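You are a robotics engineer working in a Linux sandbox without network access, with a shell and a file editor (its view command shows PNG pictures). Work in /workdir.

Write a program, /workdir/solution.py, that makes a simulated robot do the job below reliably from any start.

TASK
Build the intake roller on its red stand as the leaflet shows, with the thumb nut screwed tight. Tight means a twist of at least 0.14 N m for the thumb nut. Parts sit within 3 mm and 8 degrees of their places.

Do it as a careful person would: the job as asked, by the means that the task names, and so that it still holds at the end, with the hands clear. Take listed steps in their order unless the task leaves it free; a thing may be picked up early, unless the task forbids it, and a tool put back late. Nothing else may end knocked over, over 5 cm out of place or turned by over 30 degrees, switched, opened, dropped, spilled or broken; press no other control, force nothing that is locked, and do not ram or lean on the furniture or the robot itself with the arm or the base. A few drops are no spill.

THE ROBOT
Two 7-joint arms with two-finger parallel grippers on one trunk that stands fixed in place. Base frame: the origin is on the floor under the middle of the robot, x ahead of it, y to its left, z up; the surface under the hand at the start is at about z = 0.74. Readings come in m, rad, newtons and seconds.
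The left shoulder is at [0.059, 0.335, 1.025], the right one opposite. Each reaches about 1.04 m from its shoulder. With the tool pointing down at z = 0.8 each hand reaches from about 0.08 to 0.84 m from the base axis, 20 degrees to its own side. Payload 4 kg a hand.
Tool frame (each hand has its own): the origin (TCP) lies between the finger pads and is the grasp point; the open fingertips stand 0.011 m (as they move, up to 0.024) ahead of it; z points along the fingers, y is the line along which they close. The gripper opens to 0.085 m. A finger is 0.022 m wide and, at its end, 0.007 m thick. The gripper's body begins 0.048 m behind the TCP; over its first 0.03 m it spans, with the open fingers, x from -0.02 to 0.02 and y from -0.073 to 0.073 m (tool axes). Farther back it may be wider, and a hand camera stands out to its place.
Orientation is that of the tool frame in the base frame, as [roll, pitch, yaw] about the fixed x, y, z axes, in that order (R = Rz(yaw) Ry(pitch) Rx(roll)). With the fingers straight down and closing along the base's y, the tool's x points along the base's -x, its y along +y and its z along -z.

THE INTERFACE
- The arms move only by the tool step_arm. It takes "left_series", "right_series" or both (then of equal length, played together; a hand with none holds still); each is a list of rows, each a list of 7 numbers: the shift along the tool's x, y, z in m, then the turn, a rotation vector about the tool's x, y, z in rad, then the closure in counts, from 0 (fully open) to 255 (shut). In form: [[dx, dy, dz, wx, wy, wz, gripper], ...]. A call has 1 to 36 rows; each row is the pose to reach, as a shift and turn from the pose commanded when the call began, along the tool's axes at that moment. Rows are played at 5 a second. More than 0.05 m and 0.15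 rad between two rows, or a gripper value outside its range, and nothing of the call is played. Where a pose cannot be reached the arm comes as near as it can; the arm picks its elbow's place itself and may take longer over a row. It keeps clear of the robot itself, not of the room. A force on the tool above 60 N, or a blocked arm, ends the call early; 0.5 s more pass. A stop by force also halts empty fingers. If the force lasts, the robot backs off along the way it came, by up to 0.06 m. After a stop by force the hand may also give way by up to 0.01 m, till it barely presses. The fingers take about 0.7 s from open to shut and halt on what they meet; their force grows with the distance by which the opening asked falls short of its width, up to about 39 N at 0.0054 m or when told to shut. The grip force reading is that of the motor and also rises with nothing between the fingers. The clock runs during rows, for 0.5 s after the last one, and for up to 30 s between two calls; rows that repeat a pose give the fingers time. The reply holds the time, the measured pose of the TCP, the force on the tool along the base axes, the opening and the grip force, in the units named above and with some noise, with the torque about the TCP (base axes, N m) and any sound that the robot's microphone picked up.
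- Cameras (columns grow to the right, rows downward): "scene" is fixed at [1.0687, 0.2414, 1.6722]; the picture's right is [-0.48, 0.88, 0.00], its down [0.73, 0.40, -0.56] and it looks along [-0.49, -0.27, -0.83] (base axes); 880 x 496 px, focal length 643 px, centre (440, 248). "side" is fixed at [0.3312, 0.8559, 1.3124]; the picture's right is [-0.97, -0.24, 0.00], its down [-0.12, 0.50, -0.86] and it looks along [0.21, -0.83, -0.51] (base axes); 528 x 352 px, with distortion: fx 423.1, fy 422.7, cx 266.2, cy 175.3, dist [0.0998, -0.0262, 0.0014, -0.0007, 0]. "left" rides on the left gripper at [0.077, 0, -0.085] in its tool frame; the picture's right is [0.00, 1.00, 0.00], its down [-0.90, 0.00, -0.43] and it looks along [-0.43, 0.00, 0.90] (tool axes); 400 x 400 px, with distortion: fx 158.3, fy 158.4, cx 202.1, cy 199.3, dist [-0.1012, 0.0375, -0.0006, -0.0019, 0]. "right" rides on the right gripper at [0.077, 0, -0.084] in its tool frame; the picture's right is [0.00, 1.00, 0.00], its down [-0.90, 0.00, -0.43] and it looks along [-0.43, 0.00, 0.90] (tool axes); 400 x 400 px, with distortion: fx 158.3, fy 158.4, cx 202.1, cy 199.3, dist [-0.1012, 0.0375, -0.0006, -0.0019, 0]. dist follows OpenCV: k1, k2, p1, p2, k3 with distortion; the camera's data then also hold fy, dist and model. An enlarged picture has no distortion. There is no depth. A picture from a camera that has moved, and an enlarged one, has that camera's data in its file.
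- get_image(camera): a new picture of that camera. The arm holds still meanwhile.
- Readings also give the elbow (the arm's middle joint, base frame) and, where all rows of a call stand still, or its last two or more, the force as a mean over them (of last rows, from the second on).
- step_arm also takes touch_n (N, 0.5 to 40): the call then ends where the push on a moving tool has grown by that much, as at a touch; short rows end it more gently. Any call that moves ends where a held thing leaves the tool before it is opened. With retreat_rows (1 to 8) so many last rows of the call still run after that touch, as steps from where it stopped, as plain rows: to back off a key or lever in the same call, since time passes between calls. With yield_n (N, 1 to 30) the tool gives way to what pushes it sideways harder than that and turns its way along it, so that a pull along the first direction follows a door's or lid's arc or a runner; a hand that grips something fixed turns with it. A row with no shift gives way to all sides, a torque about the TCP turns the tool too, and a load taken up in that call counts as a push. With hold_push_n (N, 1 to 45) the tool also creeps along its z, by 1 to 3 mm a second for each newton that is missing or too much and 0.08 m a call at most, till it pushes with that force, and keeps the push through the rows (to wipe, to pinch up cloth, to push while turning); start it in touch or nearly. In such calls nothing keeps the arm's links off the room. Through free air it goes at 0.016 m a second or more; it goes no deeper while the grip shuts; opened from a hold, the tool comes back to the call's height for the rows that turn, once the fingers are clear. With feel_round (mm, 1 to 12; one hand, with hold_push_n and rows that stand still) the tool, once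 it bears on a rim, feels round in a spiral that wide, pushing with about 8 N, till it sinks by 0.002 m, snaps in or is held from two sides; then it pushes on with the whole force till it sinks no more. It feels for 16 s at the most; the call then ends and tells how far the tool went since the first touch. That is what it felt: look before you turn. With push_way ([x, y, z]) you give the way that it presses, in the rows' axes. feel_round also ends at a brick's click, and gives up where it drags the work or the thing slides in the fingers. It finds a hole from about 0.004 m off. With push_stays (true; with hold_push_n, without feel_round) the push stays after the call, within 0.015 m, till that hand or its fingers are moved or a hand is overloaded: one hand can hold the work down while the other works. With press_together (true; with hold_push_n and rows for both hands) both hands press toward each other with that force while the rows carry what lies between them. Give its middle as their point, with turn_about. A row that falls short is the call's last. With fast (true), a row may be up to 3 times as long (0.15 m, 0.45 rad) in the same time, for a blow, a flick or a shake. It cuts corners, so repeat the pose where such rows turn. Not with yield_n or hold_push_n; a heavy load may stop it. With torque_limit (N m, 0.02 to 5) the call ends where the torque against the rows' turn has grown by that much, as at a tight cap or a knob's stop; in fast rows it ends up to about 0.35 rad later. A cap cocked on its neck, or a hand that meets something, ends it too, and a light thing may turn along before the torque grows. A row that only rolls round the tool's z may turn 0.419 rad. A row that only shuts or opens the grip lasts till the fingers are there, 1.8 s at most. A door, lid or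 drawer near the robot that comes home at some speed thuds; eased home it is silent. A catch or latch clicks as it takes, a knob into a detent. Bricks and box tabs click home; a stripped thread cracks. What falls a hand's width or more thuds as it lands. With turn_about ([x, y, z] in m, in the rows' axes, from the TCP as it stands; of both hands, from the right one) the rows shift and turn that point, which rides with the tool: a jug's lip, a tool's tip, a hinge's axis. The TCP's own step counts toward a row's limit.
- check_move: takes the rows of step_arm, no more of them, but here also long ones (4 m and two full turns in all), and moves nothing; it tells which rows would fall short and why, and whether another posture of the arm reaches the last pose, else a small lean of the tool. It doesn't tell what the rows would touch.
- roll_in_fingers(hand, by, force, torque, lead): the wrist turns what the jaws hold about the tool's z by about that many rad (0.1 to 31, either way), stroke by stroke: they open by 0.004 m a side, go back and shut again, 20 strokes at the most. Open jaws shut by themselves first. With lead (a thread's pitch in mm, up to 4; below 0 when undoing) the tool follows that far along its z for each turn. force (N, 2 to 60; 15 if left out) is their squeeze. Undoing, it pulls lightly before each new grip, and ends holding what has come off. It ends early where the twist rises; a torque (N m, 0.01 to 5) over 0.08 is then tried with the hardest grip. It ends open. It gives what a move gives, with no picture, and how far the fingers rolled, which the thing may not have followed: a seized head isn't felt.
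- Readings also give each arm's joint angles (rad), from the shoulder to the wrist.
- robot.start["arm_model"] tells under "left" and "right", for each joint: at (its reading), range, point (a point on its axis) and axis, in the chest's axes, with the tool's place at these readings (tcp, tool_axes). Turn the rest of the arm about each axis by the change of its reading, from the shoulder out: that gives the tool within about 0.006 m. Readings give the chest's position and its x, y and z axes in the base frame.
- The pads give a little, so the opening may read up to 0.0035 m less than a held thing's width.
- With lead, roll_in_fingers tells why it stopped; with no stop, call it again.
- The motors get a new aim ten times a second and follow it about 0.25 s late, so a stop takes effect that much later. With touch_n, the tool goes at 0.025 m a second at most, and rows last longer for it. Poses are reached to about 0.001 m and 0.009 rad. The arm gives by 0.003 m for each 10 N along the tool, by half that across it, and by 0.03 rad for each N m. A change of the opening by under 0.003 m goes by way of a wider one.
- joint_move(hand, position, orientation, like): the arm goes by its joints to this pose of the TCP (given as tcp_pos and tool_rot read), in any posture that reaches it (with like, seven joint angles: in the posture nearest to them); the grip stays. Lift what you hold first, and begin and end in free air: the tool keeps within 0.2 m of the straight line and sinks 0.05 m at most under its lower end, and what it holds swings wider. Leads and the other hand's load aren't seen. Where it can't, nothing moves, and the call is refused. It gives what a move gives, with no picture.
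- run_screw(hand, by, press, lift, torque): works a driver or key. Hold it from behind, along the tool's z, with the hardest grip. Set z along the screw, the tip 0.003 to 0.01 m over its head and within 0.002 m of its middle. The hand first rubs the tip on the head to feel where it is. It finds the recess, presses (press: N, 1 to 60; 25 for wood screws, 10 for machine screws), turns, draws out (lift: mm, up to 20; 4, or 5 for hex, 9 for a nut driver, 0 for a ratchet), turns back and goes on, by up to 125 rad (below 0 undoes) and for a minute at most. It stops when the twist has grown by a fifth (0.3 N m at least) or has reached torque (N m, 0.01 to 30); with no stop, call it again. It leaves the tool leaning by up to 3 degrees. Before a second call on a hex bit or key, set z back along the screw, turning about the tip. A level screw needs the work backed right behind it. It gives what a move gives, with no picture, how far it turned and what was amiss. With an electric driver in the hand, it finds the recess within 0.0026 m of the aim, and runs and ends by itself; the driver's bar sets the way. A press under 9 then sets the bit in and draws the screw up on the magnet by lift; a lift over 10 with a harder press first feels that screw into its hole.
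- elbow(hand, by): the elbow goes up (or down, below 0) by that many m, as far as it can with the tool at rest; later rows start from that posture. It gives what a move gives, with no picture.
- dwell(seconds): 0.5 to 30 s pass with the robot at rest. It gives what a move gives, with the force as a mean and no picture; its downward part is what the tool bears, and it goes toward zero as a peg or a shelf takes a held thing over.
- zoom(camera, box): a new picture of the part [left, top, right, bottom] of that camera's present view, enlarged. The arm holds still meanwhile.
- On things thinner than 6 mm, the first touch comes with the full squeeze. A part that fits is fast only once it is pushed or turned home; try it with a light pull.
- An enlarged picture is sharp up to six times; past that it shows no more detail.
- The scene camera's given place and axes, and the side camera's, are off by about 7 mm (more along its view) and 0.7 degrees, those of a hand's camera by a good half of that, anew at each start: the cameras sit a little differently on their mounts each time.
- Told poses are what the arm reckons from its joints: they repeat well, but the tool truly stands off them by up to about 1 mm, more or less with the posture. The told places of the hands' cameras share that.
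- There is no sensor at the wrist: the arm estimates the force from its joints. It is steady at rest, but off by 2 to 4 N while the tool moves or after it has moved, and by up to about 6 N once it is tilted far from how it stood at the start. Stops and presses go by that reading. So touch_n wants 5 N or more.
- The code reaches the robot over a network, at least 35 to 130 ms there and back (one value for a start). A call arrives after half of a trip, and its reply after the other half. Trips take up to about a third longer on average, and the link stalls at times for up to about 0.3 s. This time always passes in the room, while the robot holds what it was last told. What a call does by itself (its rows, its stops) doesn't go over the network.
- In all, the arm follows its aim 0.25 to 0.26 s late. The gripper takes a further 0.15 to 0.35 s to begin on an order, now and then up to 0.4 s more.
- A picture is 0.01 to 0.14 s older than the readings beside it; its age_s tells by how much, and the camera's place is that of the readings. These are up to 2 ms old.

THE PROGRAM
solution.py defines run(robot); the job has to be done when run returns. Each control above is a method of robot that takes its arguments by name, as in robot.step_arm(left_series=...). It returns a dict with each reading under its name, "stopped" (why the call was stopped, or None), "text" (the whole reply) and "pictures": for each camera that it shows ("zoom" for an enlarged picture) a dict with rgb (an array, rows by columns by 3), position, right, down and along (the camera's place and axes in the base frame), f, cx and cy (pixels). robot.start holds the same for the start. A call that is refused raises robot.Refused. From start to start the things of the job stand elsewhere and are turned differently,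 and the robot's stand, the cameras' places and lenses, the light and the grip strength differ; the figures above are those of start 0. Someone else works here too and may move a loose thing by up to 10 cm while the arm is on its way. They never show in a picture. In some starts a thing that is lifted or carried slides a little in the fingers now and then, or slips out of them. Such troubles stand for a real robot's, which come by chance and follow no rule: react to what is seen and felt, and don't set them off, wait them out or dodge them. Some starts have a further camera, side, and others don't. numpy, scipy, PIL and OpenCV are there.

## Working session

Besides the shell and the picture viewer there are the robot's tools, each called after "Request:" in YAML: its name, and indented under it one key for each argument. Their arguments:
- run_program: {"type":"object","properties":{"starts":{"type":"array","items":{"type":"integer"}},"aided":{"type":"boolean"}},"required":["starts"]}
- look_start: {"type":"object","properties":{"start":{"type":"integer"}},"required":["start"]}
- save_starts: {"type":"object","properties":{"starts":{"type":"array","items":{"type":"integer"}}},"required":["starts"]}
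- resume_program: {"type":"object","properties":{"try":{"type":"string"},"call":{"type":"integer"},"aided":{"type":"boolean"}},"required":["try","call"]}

Start 0 reads:
clock: 0.0
left_tcp_pos: [0.5139, 0.1764, 0.9989]
left_tool_rot: [-3.141, 0.0, 3.141]
left_ft_force: [0.0, 0.0, 0.0]
left_torque: [0.0, 0.0, 0.0]
left_width: 0.0852
left_finger_force: 0.1
left_joint angles: [-0.18, 0.585, -0.859, 1.421, 0.443, 1.339, 2.443]
left_elbow: [0.283, 0.3781, 1.378]
right_tcp_pos: [0.4844, -0.2458, 1.0304]
right_tool_rot: [3.14, 0.0, 3.14]
right_ft_force: [0.0, 0.0, 0.0]
right_torque: [0.0, 0.0, 0.0]
right_width: 0.0852
right_finger_force: 0.1
right_joint angles: [-0.529, 0.578, -1.204, 1.506, 0.539, 1.429, 2.442]
right_elbow: [0.249, -0.4511, 1.3811]
chest position: [0.0001, -0.0002, 1.0249]
chest axes: [[1.0, -0.0002, 0.0], [0.0002, 1.0, 0.0], [0.0, 0.0, 1.0]]
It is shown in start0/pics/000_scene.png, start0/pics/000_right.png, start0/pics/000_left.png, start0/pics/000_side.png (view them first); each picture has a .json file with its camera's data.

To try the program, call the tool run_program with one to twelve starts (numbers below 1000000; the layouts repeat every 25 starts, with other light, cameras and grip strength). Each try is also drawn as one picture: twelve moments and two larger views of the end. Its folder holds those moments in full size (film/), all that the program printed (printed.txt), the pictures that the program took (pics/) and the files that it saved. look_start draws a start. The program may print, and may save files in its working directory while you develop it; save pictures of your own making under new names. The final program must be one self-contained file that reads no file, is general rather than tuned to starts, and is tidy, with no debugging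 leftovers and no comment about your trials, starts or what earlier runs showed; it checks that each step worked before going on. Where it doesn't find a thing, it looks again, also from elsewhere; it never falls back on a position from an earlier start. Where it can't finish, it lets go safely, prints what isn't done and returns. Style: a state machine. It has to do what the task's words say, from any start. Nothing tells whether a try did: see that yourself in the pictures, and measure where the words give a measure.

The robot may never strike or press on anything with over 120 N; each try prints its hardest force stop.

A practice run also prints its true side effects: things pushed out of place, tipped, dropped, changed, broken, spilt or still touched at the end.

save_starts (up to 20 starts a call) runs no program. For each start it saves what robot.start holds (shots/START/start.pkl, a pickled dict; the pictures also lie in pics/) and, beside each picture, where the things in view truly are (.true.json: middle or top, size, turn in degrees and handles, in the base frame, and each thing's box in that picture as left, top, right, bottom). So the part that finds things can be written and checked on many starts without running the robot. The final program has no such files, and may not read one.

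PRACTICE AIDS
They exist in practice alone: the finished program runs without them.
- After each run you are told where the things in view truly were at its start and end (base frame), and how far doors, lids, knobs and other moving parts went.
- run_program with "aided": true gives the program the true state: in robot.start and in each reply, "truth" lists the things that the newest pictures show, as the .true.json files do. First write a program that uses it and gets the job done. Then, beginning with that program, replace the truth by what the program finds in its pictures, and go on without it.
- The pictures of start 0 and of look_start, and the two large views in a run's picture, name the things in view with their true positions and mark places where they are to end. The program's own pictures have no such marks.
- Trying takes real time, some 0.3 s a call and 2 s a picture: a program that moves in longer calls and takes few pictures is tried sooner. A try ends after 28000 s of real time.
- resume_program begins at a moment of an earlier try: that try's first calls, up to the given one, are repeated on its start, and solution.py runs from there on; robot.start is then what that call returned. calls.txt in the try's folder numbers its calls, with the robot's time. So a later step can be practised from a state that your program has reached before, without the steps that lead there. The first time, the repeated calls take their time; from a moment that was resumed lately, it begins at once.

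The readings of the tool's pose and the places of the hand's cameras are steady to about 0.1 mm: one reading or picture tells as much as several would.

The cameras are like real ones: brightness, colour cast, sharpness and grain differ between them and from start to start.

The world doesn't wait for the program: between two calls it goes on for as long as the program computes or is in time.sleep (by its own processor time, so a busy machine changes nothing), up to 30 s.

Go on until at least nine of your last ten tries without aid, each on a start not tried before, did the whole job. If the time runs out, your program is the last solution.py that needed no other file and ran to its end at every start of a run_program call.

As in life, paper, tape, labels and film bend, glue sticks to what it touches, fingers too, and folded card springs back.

```bash
cd /workdir; ls -laR . | head -50; for f in start0/pics/*.json; do echo $f; cat $f; echo; done; nproc; free -g; python3 -c "import cv2, scipy, numpy; print(cv2.__version__, scipy.__version__, numpy.__version__)"; pip list 2>/dev/null
```

```text
.:
total 16
drwxr-xr-x  4 agent agent 4096 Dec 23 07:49 .
drwxr-xr-x 22 root  root  4096 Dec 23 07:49 ..
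drwxr-xr-x  2 agent agent 4096 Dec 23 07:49 pics
drwxr-xr-x  3 agent agent 4096 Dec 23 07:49 start0

./pics:
total 8
drwxr-xr-x 2 agent agent 4096 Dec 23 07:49 .
drwxr-xr-x 4 agent agent 4096 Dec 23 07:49 ..

./start0:
total 12
drwxr-xr-x 3 agent agent 4096 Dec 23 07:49 .
drwxr-xr-x 4 agent agent 4096 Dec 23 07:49 ..
drwxr-xr-x 2 agent agent 4096 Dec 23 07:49 pics

./start0/pics:
total 1440
drwxr-xr-x 2 agent agent   4096 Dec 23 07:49 .
drwxr-xr-x 3 agent agent   4096 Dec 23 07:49 ..
-rw-r--r-- 1 agent agent    273 Jan  1  1970 000_left.json
-rw-r--r-- 1 agent agent 232442 Jan  1  1970 000_left.png
-rw-r--r-- 1 agent agent    274 Jan  1  1970 000_right.json
-rw-r--r-- 1 agent agent 235012 Jan  1  1970 000_right.png
-rw-r--r-- 1 agent agent    198 Jan  1  1970 000_scene.json
-rw-r--r-- 1 agent agent 678346 Jan  1  1970 000_scene.png
-rw-r--r-- 1 agent agent    277 Jan  1  1970 000_side.json
-rw-r--r-- 1 agent agent 297977 Jan  1  1970 000_side.png
start0/pics/000_left.json
{"position": [0.4365, 0.1766, 1.0834], "right": [-0.0, 1.0, 0.0009], "down": [0.9031, -0.0003, 0.4294], "along": [0.4294, 0.0008, -0.9031], "f": 158.3, "cx": 202.1, "cy": 199.3, "fy": 158.4, "dist": [-0.1012, 0.0375, -0.0006, -0.0019, 0], "model": "radial", "age_s": 0.026}
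start0/pics/000_right.json
{"position": [0.4082, -0.2468, 1.1147], "right": [0.003, 1.0, 0.003], "down": [0.9029, -0.0041, 0.4298], "along": [0.4298, 0.0014, -0.9029], "f": 158.3, "cx": 202.1, "cy": 199.3, "fy": 158.4, "dist": [-0.1012, 0.0375, -0.0006, -0.0019, 0], "model": "radial", "age_s": 0.021}
start0/pics/000_scene.json
{"position": [1.0687, 0.2414, 1.6722], "right": [-0.4776, 0.8786, 0.0], "down": [0.7269, 0.3952, -0.5616], "along": [-0.4934, -0.2683, -0.8274], "f": 643.1, "cx": 440.0, "cy": 248.0, "age_s": 0.033}
start0/pics/000_side.json
{"position": [0.3312, 0.8559, 1.3124], "right": [-0.9702, -0.2422, 0.0], "down": [-0.1243, 0.4977, -0.8584], "along": [0.2079, -0.8328, -0.513], "f": 423.1, "cx": 266.2, "cy": 175.3, "fy": 422.7, "dist": [0.0998, -0.0262, 0.0014, -0.0007, 0], "model": "radial", "age_s": 0.032}
2
               total        used        free      shared  buff/cache   available
Mem:               3           0           3           0           0           3
Swap:              0           0           0
4.12.0 1.16.1 2.3.5
```

View /workdir/start0/pics/000_scene.png

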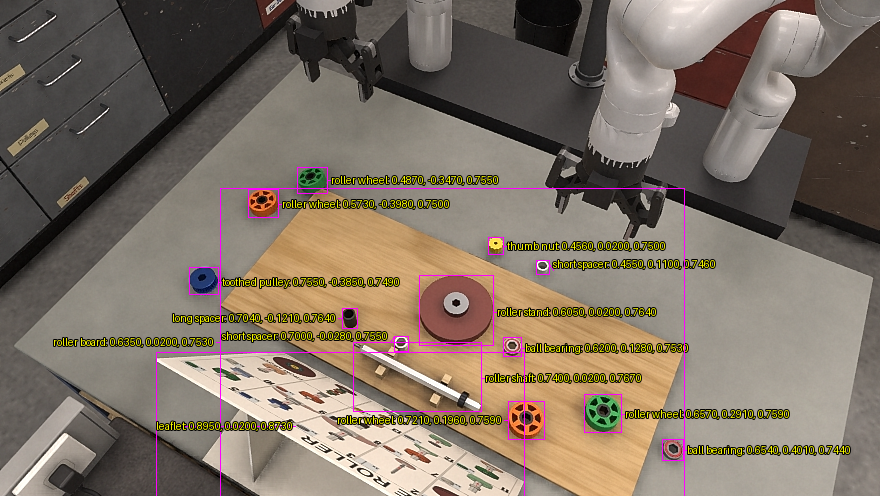

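View /workdir/start0/pics/000_right.png

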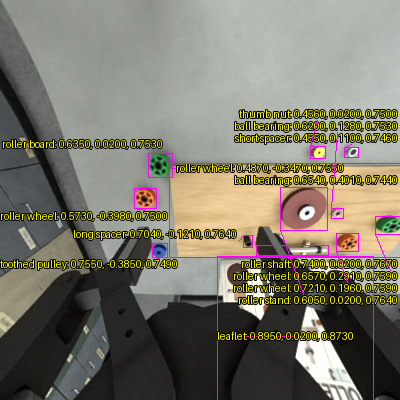

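View /workdir/start0/pics/000_left.png

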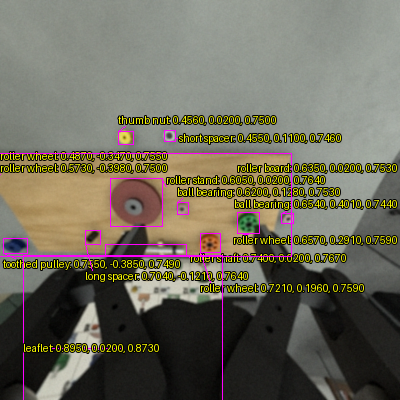

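View /workdir/start0/pics/000_side.png

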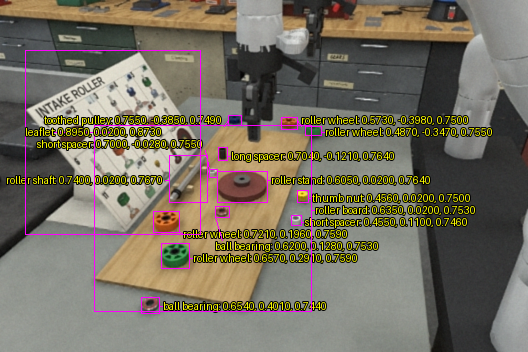

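Request:
save_starts:
  starts: [0,1,2,3,4,5,6,7,8,9,10,11]

```text
shots/0: start.pkl, pics/000_scene.true.json, pics/000_right.true.json, pics/000_left.true.json, pics/000_side.true.json
shots/1: start.pkl, pics/000_scene.true.json, pics/000_right.true.json, pics/000_left.true.json, pics/000_side.true.json
shots/2: start.pkl, pics/000_scene.true.json, pics/000_right.true.json, pics/000_left.true.json, pics/000_side.true.json
shots/3: start.pkl, pics/000_scene.true.json, pics/000_right.true.json, pics/000_left.true.json, pics/000_side.true.json
shots/4: start.pkl, pics/000_scene.true.json, pics/000_right.true.json, pics/000_left.true.json, pics/000_side.true.json
shots/5: start.pkl, pics/000_scene.true.json, pics/000_right.true.json, pics/000_left.true.json, pics/000_side.true.json
shots/6: start.pkl, pics/000_scene.true.json, pics/000_right.true.json, pics/000_left.true.json, pics/000_side.true.json
shots/7: start.pkl, pics/000_scene.true.json, pics/000_right.true.json, pics/000_left.true.json, pics/000_side.true.json
shots/8: start.pkl, pics/000_scene.true.json, pics/000_right.true.json, pics/000_left.true.json, pics/000_side.true.json
shots/9: start.pkl, pics/000_scene.true.json, pics/000_right.true.json, pics/000_left.true.json, pics/000_side.true.json
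shots/10: start.pkl, pics/000_scene.true.json, pics/000_right.true.json, pics/000_left.true.json, pics/000_side.true.json
shots/11: start.pkl, pics/000_scene.true.json, pics/000_right.true.json, pics/000_left.true.json, pics/000_side.true.json
```

```bash
cd /workdir; ls -R shots | head -40; ls pics | head; cat shots/0/*.true.json | head -150
```

```text
shots:
0
1
10
11
2
3
4
5
6
7
8
9

shots/0:
pics
start.pkl

shots/0/pics:
000_left.json
000_left.png
000_left.true.json
000_right.json
000_right.png
000_right.true.json
000_scene.json
000_scene.png
000_scene.true.json
000_side.json
000_side.png
000_side.true.json

shots/1:
pics
start.pkl

shots/1/pics:
000_left.json
000_left.png
000_left.true.jsoncat: 'shots/0/*.true.json': No such file or directory
```

```bash
cd /workdir; cat shots/0/pics/000_scene.true.json; echo; python3 -c "
import pickle
d=pickle.load(open('shots/0/start.pkl','rb'))
for k,v in d.items():
    if k=='pictures':
        for c,p in v.items(): print(c,{a:(b if a!='rgb' else b.shape) for a,b in p.items()})
    else: print(k,repr(v))
"
```

```text
{"time_s": 0.0, "things": [{"name": "roller shaft", "centre": [0.74, 0.02, 0.767], "size": [0.025, 0.025, 0.22], "yaw": 0.0, "tilt": 90, "foot_top_z": [0.755, 0.78], "box": [353, 342, 481, 411]}, {"name": "ball bearing", "centre": [0.654, 0.401, 0.744], "size": [0.029, 0.028, 0.009], "yaw": 137.0, "tilt": 0, "foot_top_z": [0.74, 0.749], "box": [662, 439, 683, 460]}, {"name": "toothed pulley", "centre": [0.755, -0.385, 0.749], "size": [0.042, 0.042, 0.018], "yaw": 62.0, "tilt": 0, "foot_top_z": [0.74, 0.758], "box": [189, 267, 218, 294]}, {"name": "roller wheel", "centre": [0.657, 0.291, 0.759], "size": [0.051, 0.05, 0.02], "yaw": 102.0, "tilt": 0, "foot_top_z": [0.749, 0.769], "box": [584, 394, 621, 432]}, {"name":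 "short spacer", "centre": [0.455, 0.11, 0.746], "size": [0.021, 0.021, 0.013], "yaw": 84.0, "tilt": 0, "foot_top_z": [0.74, 0.753], "box": [536, 260, 549, 274]}, {"name": "roller wheel", "centre": [0.573, -0.398, 0.75], "size": [0.051, 0.05, 0.02], "yaw": 103.0, "tilt": 0, "foot_top_z": [0.74, 0.76], "box": [248, 189, 278, 217]}, {"name": "long spacer", "centre": [0.704, -0.121, 0.764], "size": [0.021, 0.021, 0.03], "yaw": -20.0, "tilt": 0, "foot_top_z": [0.749, 0.779], "box": [342, 308, 357, 328]}, {"name": "roller wheel", "centre": [0.721, 0.196, 0.759], "size": [0.051, 0.05, 0.02], "yaw": 88.0, "tilt": 0, "foot_top_z": [0.749, 0.769], "box": [508, 401, 544, 439]}, {"name": "short spacer", "centre": [0.7, -0.028, 0.755], "size": [0.021, 0.021, 0.013], "yaw": 135.0, "tilt": 0, "foot_top_z": [0.749, 0.762], "box": [394, 336, 408, 351]}, {"name": "roller wheel", "centre": [0.487, -0.347, 0.755], "size": [0.051, 0.05, 0.02], "yaw": -165.0, "tilt": 13, "foot_top_z": [0.738, 0.772], "box": [297, 167, 327, 193]}, {"name": "ball bearing", "centre": [0.62, 0.128, 0.753], "size": [0.029, 0.028, 0.009], "yaw": -2.0, "tilt": 0, "foot_top_z": [0.749, 0.758], "box": [503, 337, 521, 356]}, {"name": "thumb nut", "centre": [0.456, 0.02, 0.75], "size": [0.025, 0.025, 0.02], "yaw": -103.0, "tilt": 0, "foot_top_z": [0.74, 0.76], "box": [488, 237, 503, 254]}, {"name": "roller stand", "centre": [0.605, 0.02, 0.764], "size": [0.12, 0.12, 0.03], "yaw": -90.0, "tilt": 0, "foot_top_z": [0.749, 0.779], "box": [419, 275, 493, 345]}, {"name": "roller board", "centre": [0.635, 0.02, 0.753], "size": [0.7, 0.29, 0.027], "yaw": -90.0, "tilt": 0, "foot_top_z": [0.74, 0.767], "box": [220, 188, 684, 496]}, {"name": "leaflet", "centre": [0.895, 0.02, 0.873], "size": [0.42, 0.193, 0.265], "yaw": -90.0, "tilt":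 0, "foot_top_z": [0.74, 1.005], "box": [156, 352, 524, 496]}]}
stopped None
text 'clock: 0.0\nleft_tcp_pos: [0.5139, 0.1764, 0.9989]\nleft_tool_rot: [-3.141, 0.0, 3.141]\nleft_ft_force: [0.0, 0.0, 0.0]\nleft_torque: [0.0, 0.0, 0.0]\nleft_width: 0.0852\nleft_finger_force: 0.1\nleft_joint angles: [-0.18, 0.585, -0.859, 1.421, 0.443, 1.339, 2.443]\nleft_elbow: [0.283, 0.3781, 1.378]\nright_tcp_pos: [0.4844, -0.2458, 1.0304]\nright_tool_rot: [3.14, 0.0, 3.14]\nright_ft_force: [0.0, 0.0, 0.0]\nright_torque: [0.0, 0.0, 0.0]\nright_width: 0.0852\nright_finger_force: 0.1\nright_joint angles: [-0.529, 0.578, -1.204, 1.506, 0.539, 1.429, 2.442]\nright_elbow: [0.249, -0.4511, 1.3811]\nchest position: [0.0001, -0.0002, 1.0249]\nchest axes: [[1.0, -0.0002, 0.0], [0.0002, 1.0, 0.0], [0.0, 0.0, 1.0]]'
clock 0.0
left_tcp_pos [0.5139, 0.1764, 0.9989]
left_tool_rot [-3.141, 0.0, 3.141]
left_ft_force [0.0, 0.0, 0.0]
left_torque [0.0, 0.0, 0.0]
left_width 0.0852
left_finger_force 0.1
left_joint angles [-0.18, 0.585, -0.859, 1.421, 0.443, 1.339, 2.443]
left_elbow [0.283, 0.3781, 1.378]
right_tcp_pos [0.4844, -0.2458, 1.0304]
right_tool_rot [3.14, 0.0, 3.14]
right_ft_force [0.0, 0.0, 0.0]
right_torque [0.0, 0.0, 0.0]
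right_width 0.0852
right_finger_force 0.1
right_joint angles [-0.529, 0.578, -1.204, 1.506, 0.539, 1.429, 2.442]
right_elbow [0.249, -0.4511, 1.3811]
chest position [0.0001, -0.0002, 1.0249]
chest axes [[1.0, -0.0002, 0.0], [0.0002, 1.0, 0.0], [0.0, 0.0, 1.0]]
scene {'position': array([1.0687, 0.2414, 1.6722]), 'right': array([-0.4776,  0.8786,  0.    ]), 'down': array([ 0.7269,  0.3952, -0.5616]), 'along': array([-0.4934, -0.2683, -0.8274]), 'f': 643.1, 'cx': 440.0, 'cy': 248.0, 'age_s': 0.033, 'rgb': (496, 880, 3)}
right {'position': array([ 0.4082, -0.2468,  1.1147]), 'right': array([0.003, 1.   , 0.003]), 'down': array([ 0.9029, -0.0041,  0.4298]), 'along': array([ 0.4298,  0.0014, -0.9029]), 'f': 158.3, 'cx': 202.1, 'cy': 199.3, 'fy': 158.4, 'dist': array([-0.1012,  0.0375, -0.0006, -0.0019,  0.    ]), 'model': 'radial', 'age_s': 0.021, 'rgb': (400, 400, 3)}
left {'position': array([0.4365, 0.1766, 1.0834]), 'right': array([-0.e+00,  1.e+00,  9.e-04]), 'down': array([ 9.031e-01, -3.000e-04,  4.294e-01]), 'along': array([ 4.294e-01,  8.000e-04, -9.031e-01]), 'f': 158.3, 'cx': 202.1, 'cy': 199.3, 'fy': 158.4, 'dist': array([-0.1012,  0.0375, -0.0006, -0.0019,  0.    ]), 'model': 'radial', 'age_s': 0.026, 'rgb': (400, 400, 3)}
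side {'position': array([0.3312, 0.8559, 1.3124]), 'right': array([-0.9702, -0.2422,  0.    ]), 'down': array([-0.1243,  0.4977, -0.8584]), 'along': array([ 0.2079, -0.8328, -0.513 ]), 'f': 423.1, 'cx': 266.2, 'cy': 175.3, 'fy': 422.7, 'dist': array([ 0.0998, -0.0262,  0.0014, -0.0007,  0.    ]), 'model': 'radial', 'age_s': 0.032, 'rgb': (352, 528, 3)}
arm_model {'left': {'at': [-0.17959, 0.58399, -0.85818, 1.41983, 0.44296, 1.33779, 2.44329], 'range': [[-3.05433, 3.05433], [-2.19911, 2.19911], [-3.05433, 3.05433], [0.03491, 2.53073], [-3.05433, 3.05433], [-2.04204, 2.04204], [-3.05433, 3.05433]], 'point': [[0.06, 0.33, -0.1284], [0.059, 0.3353, 0.0], [0.172, 0.3623, 0.1755], [0.2829, 0.3782, 0.3537], [0.4352, 0.2431, 0.3082], [0.5141, 0.1768, 0.2838], [0.5139, 0.1766, 0.1163]], 'axis': [[0.0, 0.0, -1.0], [-0.1786, 0.9839, 0.0], [0.5425, 0.0985, 0.8343], [0.5043, 0.7561, -0.4172], [0.7458, -0.6249, -0.2309], [0.6422, 0.7665, -0.0002], [-0.0002, -0.0001, -1.0]], 'slides': [False, False, False, False, False, False, False], 'tcp': [0.5139, 0.1766, -0.0257], 'tool_axes': [[-1.0, -0.0008, 0.0002], [-0.0008, 1.0, -0.0001], [-0.0002, -0.0001, -1.0]]}, 'right': {'at': [-0.52796, 0.57718, -1.20463, 1.50535, 0.53913, 1.42873, 2.44189], 'range': [[-3.05433, 3.05433], [-2.19911, 2.19911], [-3.05433, 3.05433], [0.03491, 2.53073], [-3.05433, 3.05433], [-2.04204, 2.04204], [-3.05433, 3.05433]], 'point': [[0.06, -0.33, -0.1284], [0.0573, -0.3346, 0.0], [0.1532, -0.398, 0.1763], [0.2492, -0.4513, 0.3559], [0.4042, -0.3143, 0.3299], [0.4845, -0.2468, 0.3151], [0.4844, -0.2463, 0.1476]], 'axis': [[0.0, 0.0, 1.0], [0.5038, 0.8638, 0.0], [-0.4713, 0.2749, -0.8381], [-0.4955, 0.7035, 0.5094], [-0.7589, -0.636, 0.1401], [-0.6422, 0.7666, 0.0013], [-0.0002, -0.0019, 1.0]], 'slides': [False, False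, False, False, False, False, False], 'tcp': [0.4845, -0.246, 0.0056], 'tool_axes': [[-1.0, 0.0024, -0.0002], [0.0024, 1.0, 0.0019], [0.0002, 0.0019, -1.0]]}}
```

Request:
save_starts:
  starts: [12,13,14,15,16,17,18,19,20,21,22,23,24]

```text
shots/12: start.pkl, pics/000_scene.true.json, pics/000_right.true.json, pics/000_left.true.json, pics/000_side.true.json
shots/13: start.pkl, pics/000_scene.true.json, pics/000_right.true.json, pics/000_left.true.json, pics/000_side.true.json
shots/14: start.pkl, pics/000_scene.true.json, pics/000_right.true.json, pics/000_left.true.json, pics/000_side.true.json
shots/15: start.pkl, pics/000_scene.true.json, pics/000_right.true.json, pics/000_left.true.json, pics/000_side.true.json
shots/16: start.pkl, pics/000_scene.true.json, pics/000_right.true.json, pics/000_left.true.json, pics/000_side.true.json
shots/17: start.pkl, pics/000_scene.true.json, pics/000_right.true.json, pics/000_left.true.json, pics/000_side.true.json
shots/18: start.pkl, pics/000_scene.true.json, pics/000_right.true.json, pics/000_left.true.json, pics/000_side.true.json
shots/19: start.pkl, pics/000_scene.true.json, pics/000_right.true.json, pics/000_left.true.json, pics/000_side.true.json
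shots/20: start.pkl, pics/000_scene.true.json, pics/000_right.true.json, pics/000_left.true.json, pics/000_side.true.json
shots/21: start.pkl, pics/000_scene.true.json, pics/000_right.true.json, pics/000_left.true.json, pics/000_side.true.json
shots/22: start.pkl, pics/000_scene.true.json, pics/000_right.true.json, pics/000_left.true.json, pics/000_side.true.json
shots/23: start.pkl, pics/000_scene.true.json, pics/000_right.true.json, pics/000_left.true.json, pics/000_side.true.json
shots/24: start.pkl, pics/000_scene.true.json, pics/000_right.true.json, pics/000_left.true.json, pics/000_side.true.json
```

```bash
cd /workdir; mkdir -p dev; cat > dev/mont.py <<'E'
import sys, cv2, numpy as np
def mont(imgs, cols, out, labels=None):
    h=max(i.shape[0] for i in imgs); w=max(i.shape[1] for i in imgs)
    rows=(len(imgs)+cols-1)//cols
    M=np.zeros((rows*h,cols*w,3),np.uint8)
    for k,i in enumerate(imgs):
        r,c=divmod(k,cols)
        M[r*h:r*h+i.shape[0],c*w:c*w+i.shape[1]]=i
        if labels: cv2.putText(M,str(labels[k]),(c*w+4,r*h+16),0,0.5,(0,255,255),1)
    cv2.imwrite(out,M)
E
python3 - <<'E'
import sys; sys.path.insert(0,'dev')
from mont import *
import json,os
mont([cv2.imread(f'shots/{s}/pics/000_scene.png') for s in range(6)],2,'dev/m1.png',list(range(6)))
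for s in range(25):
    T={}
    L=[]
    for c in ['scene','left','right','side']:
        f=f'shots/{s}/pics/000_{c}.true.json'
        if os.path.exists(f):
            for t in json.load(open(f))['things']:
                T[(t['name'],tuple(t['centre']))]=t
    print('start',s,os.path.exists(f'shots/{s}/pics/000_side.png'),len(T))
    if s<6:
      for k in sorted(T): t=T[k]; print('   ',t['name'],t['centre'],t['size'],t['yaw'],t['tilt'],t['foot_top_z'])
E
```

```text
start 0 True 15
    ball bearing [0.62, 0.128, 0.753] [0.029, 0.028, 0.009] -2.0 0 [0.749, 0.758]
    ball bearing [0.654, 0.401, 0.744] [0.029, 0.028, 0.009] 137.0 0 [0.74, 0.749]
    leaflet [0.895, 0.02, 0.873] [0.42, 0.193, 0.265] -90.0 0 [0.74, 1.005]
    long spacer [0.704, -0.121, 0.764] [0.021, 0.021, 0.03] -20.0 0 [0.749, 0.779]
    roller board [0.635, 0.02, 0.753] [0.7, 0.29, 0.027] -90.0 0 [0.74, 0.767]
    roller shaft [0.74, 0.02, 0.767] [0.025, 0.025, 0.22] 0.0 90 [0.755, 0.78]
    roller stand [0.605, 0.02, 0.764] [0.12, 0.12, 0.03] -90.0 0 [0.749, 0.779]
    roller wheel [0.487, -0.347, 0.755] [0.051, 0.05, 0.02] -165.0 13 [0.738, 0.772]
    roller wheel [0.573, -0.398, 0.75] [0.051, 0.05, 0.02] 103.0 0 [0.74, 0.76]
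    roller wheel [0.657, 0.291, 0.759] [0.051, 0.05, 0.02] 102.0 0 [0.749, 0.769]
    roller wheel [0.721, 0.196, 0.759] [0.051, 0.05, 0.02] 88.0 0 [0.749, 0.769]
    short spacer [0.455, 0.11, 0.746] [0.021, 0.021, 0.013] 84.0 0 [0.74, 0.753]
    short spacer [0.7, -0.028, 0.755] [0.021, 0.021, 0.013] 135.0 0 [0.749, 0.762]
    thumb nut [0.456, 0.02, 0.75] [0.025, 0.025, 0.02] -103.0 0 [0.74, 0.76]
    toothed pulley [0.755, -0.385, 0.749] [0.042, 0.042, 0.018] 62.0 0 [0.74, 0.758]
start 1 True 14
    ball bearing [0.717, -0.151, 0.753] [0.029, 0.028, 0.009] 33.0 0 [0.749, 0.758]
    ball bearing [0.733, 0.318, 0.753] [0.029, 0.028, 0.009] -12.0 0 [0.749, 0.758]
    long spacer [0.651, 0.285, 0.764] [0.021, 0.021, 0.03] 19.0 0 [0.749, 0.779]
    roller board [0.635, 0.02, 0.753] [0.7, 0.29, 0.027] -90.0 0 [0.74, 0.767]
    roller shaft [0.74, 0.02, 0.767] [0.025, 0.025, 0.22] 0.0 90 [0.755, 0.78]
    roller stand [0.605, 0.02, 0.764] [0.12, 0.12, 0.03] -90.0 0 [0.749, 0.779]
    roller wheel [0.426, 0.103, 0.75] [0.051, 0.05, 0.02] -176.0 0 [0.74, 0.76]
    roller wheel [0.502, -0.317, 0.759] [0.051, 0.05, 0.02] -174.0 0 [0.749, 0.769]
    roller wheel [0.683, 0.224, 0.759] [0.051, 0.05, 0.02] 97.0 0 [0.749, 0.769]
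    roller wheel [0.737, -0.29, 0.759] [0.051, 0.05, 0.02] -138.0 0 [0.749, 0.769]
    short spacer [0.504, -0.032, 0.755] [0.021, 0.021, 0.013] -71.0 0 [0.749, 0.762]
    short spacer [0.65, 0.116, 0.755] [0.021, 0.021, 0.013] 90.0 0 [0.749, 0.762]
    thumb nut [0.6, -0.384, 0.75] [0.025, 0.025, 0.02] 44.0 0 [0.74, 0.76]
    toothed pulley [0.657, -0.288, 0.758] [0.042, 0.042, 0.018] -31.0 0 [0.749, 0.767]
start 2 True 14
    ball bearing [0.574, 0.177, 0.753] [0.029, 0.028, 0.009] -11.0 0 [0.749, 0.758]
    ball bearing [0.787, 0.335, 0.751] [0.029, 0.028, 0.009] -25.0 28 [0.738, 0.763]
    long spacer [0.473, 0.028, 0.755] [0.021, 0.021, 0.03] -140.0 0 [0.74, 0.77]
    roller board [0.635, 0.07, 0.753] [0.7, 0.29, 0.027] -90.0 0 [0.74, 0.767]
    roller shaft [0.74, 0.07, 0.767] [0.025, 0.025, 0.22] 0.0 90 [0.755, 0.78]
    roller stand [0.605, 0.07, 0.764] [0.12, 0.12, 0.03] -90.0 0 [0.749, 0.779]
    roller wheel [0.634, 0.476, 0.75] [0.051, 0.05, 0.02] 4.0 0 [0.74, 0.76]
    roller wheel [0.637, 0.39, 0.759] [0.051, 0.05, 0.02] 2.0 0 [0.749, 0.769]
    roller wheel [0.658, -0.285, 0.758] [0.051, 0.05, 0.02] -129.0 20 [0.737, 0.779]
    roller wheel [0.662, -0.037, 0.759] [0.051, 0.05, 0.02] 160.0 0 [0.749, 0.769]
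    short spacer [0.419, 0.039, 0.746] [0.021, 0.021, 0.013] -80.0 0 [0.74, 0.753]
    short spacer [0.772, 0.232, 0.755] [0.021, 0.021, 0.013] -11.0 0 [0.749, 0.762]
    thumb nut [0.72, -0.191, 0.759] [0.025, 0.025, 0.02] -16.0 0 [0.749, 0.769]
    toothed pulley [0.524, -0.355, 0.749] [0.042, 0.042, 0.018] -4.0 0 [0.74, 0.758]
start 3 True 14
    ball bearing [0.697, -0.16, 0.753] [0.029, 0.028, 0.009] -10.0 0 [0.749, 0.758]
    ball bearing [0.738, 0.254, 0.753] [0.029, 0.028, 0.009] 100.0 0 [0.749, 0.758]
    long spacer [0.628, 0.112, 0.764] [0.021, 0.021, 0.03] 6.0 0 [0.749, 0.779]
    roller board [0.635, -0.08, 0.753] [0.7, 0.29, 0.027] -90.0 0 [0.74, 0.767]
    roller shaft [0.74, -0.08, 0.767] [0.025, 0.025, 0.22] 0.0 90 [0.755, 0.78]
    roller stand [0.605, -0.08, 0.764] [0.12, 0.12, 0.03] -90.0 0 [0.749, 0.779]
    roller wheel [0.663, 0.042, 0.759] [0.051, 0.05, 0.02] 176.0 0 [0.749, 0.769]
    roller wheel [0.669, -0.285, 0.759] [0.051, 0.05, 0.02] -42.0 0 [0.749, 0.769]
    roller wheel [0.671, -0.454, 0.755] [0.051, 0.05, 0.02] 16.0 11 [0.739, 0.77]
    roller wheel [0.763, 0.198, 0.759] [0.051, 0.05, 0.02] 90.0 0 [0.749, 0.769]
    short spacer [0.491, -0.043, 0.755] [0.021, 0.021, 0.013] -98.0 0 [0.749, 0.762]
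    short spacer [0.659, -0.373, 0.755] [0.021, 0.021, 0.013] -66.0 0 [0.749, 0.762]
    thumb nut [0.643, -0.195, 0.759] [0.025, 0.025, 0.02] 65.0 0 [0.749, 0.769]
    toothed pulley [0.549, -0.481, 0.749] [0.042, 0.042, 0.018] -142.0 0 [0.74, 0.758]
start 4 True 14
    ball bearing [0.654, 0.126, 0.753] [0.029, 0.028, 0.009] -132.0 0 [0.749, 0.758]
    ball bearing [0.737, -0.245, 0.753] [0.029, 0.028, 0.009] -158.0 0 [0.749, 0.758]
    long spacer [0.751, 0.169, 0.764] [0.021, 0.021, 0.03] -125.0 0 [0.749, 0.779]
    roller board [0.635, 0.02, 0.753] [0.7, 0.29, 0.027] -90.0 0 [0.74, 0.767]
    roller shaft [0.74, 0.02, 0.767] [0.025, 0.025, 0.22] 0.0 90 [0.755, 0.78]
    roller stand [0.605, 0.02, 0.764] [0.12, 0.12, 0.03] -90.0 0 [0.749, 0.779]
    roller wheel [0.56, 0.25, 0.759] [0.051, 0.05, 0.02] -44.0 0 [0.749, 0.769]
    roller wheel [0.562, -0.351, 0.755] [0.051, 0.05, 0.02] -164.0 12 [0.739, 0.771]
    roller wheel [0.686, 0.254, 0.759] [0.051, 0.05, 0.02] 105.0 0 [0.749, 0.769]
    roller wheel [0.692, -0.137, 0.759] [0.051, 0.05, 0.02] 171.0 0 [0.749, 0.769]
    short spacer [0.515, 0.097, 0.755] [0.021, 0.021, 0.013] -50.0 0 [0.749, 0.762]
    short spacer [0.648, 0.418, 0.746] [0.021, 0.021, 0.013] -53.0 0 [0.74, 0.753]
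    thumb nut [0.451, -0.324, 0.75] [0.025, 0.025, 0.02] 39.0 0 [0.74, 0.76]
    toothed pulley [0.699, -0.325, 0.758] [0.042, 0.042, 0.018] -117.0 0 [0.749, 0.767]
start 5 True 15
    ball bearing [0.571, -0.467, 0.744] [0.029, 0.028, 0.009] 175.0 0 [0.74, 0.749]
    ball bearing [0.748, 0.127, 0.753] [0.029, 0.028, 0.009] -41.0 0 [0.749, 0.758]
    leaflet [0.895, -0.08, 0.873] [0.42, 0.193, 0.265] -90.0 0 [0.74, 1.005]
    long spacer [0.519, 0.008, 0.764] [0.021, 0.021, 0.03] -62.0 0 [0.749, 0.779]
    roller board [0.635, -0.08, 0.753] [0.7, 0.29, 0.027] -90.0 0 [0.74, 0.767]
    roller shaft [0.74, -0.08, 0.767] [0.025, 0.025, 0.22] 0.0 90 [0.755, 0.78]
    roller stand [0.605, -0.08, 0.764] [0.12, 0.12, 0.03] -90.0 0 [0.749, 0.779]
    roller wheel [0.485, -0.457, 0.75] [0.051, 0.05, 0.02] 77.0 0 [0.74, 0.76]
    roller wheel [0.666, 0.302, 0.75] [0.051, 0.05, 0.02] 144.0 0 [0.74, 0.76]
    roller wheel [0.684, 0.099, 0.759] [0.051, 0.05, 0.02] -81.0 0 [0.749, 0.769]
    roller wheel [0.69, -0.343, 0.759] [0.051, 0.05, 0.02] -31.0 0 [0.749, 0.769]
    short spacer [0.643, 0.153, 0.755] [0.021, 0.021, 0.013] -83.0 0 [0.749, 0.762]
    short spacer [0.772, -0.352, 0.755] [0.021, 0.021, 0.013] 49.0 0 [0.749, 0.762]
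    thumb nut [0.6, -0.393, 0.759] [0.025, 0.025, 0.02] -164.0 0 [0.749, 0.769]
    toothed pulley [0.648, 0.021, 0.758] [0.042, 0.042, 0.018] 14.0 0 [0.749, 0.767]
start 6 True 14
start 7 True 14
start 8 True 13
start 9 True 14
start 10 True 14
start 11 True 14
start 12 True 14
start 13 True 14
start 14 True 14
start 15 True 14
start 16 True 14
start 17 True 15
start 18 True 15
start 19 True 14
start 20 True 14
start 21 True 14
start 22 True 14
start 23 True 14
start 24 True 15
```

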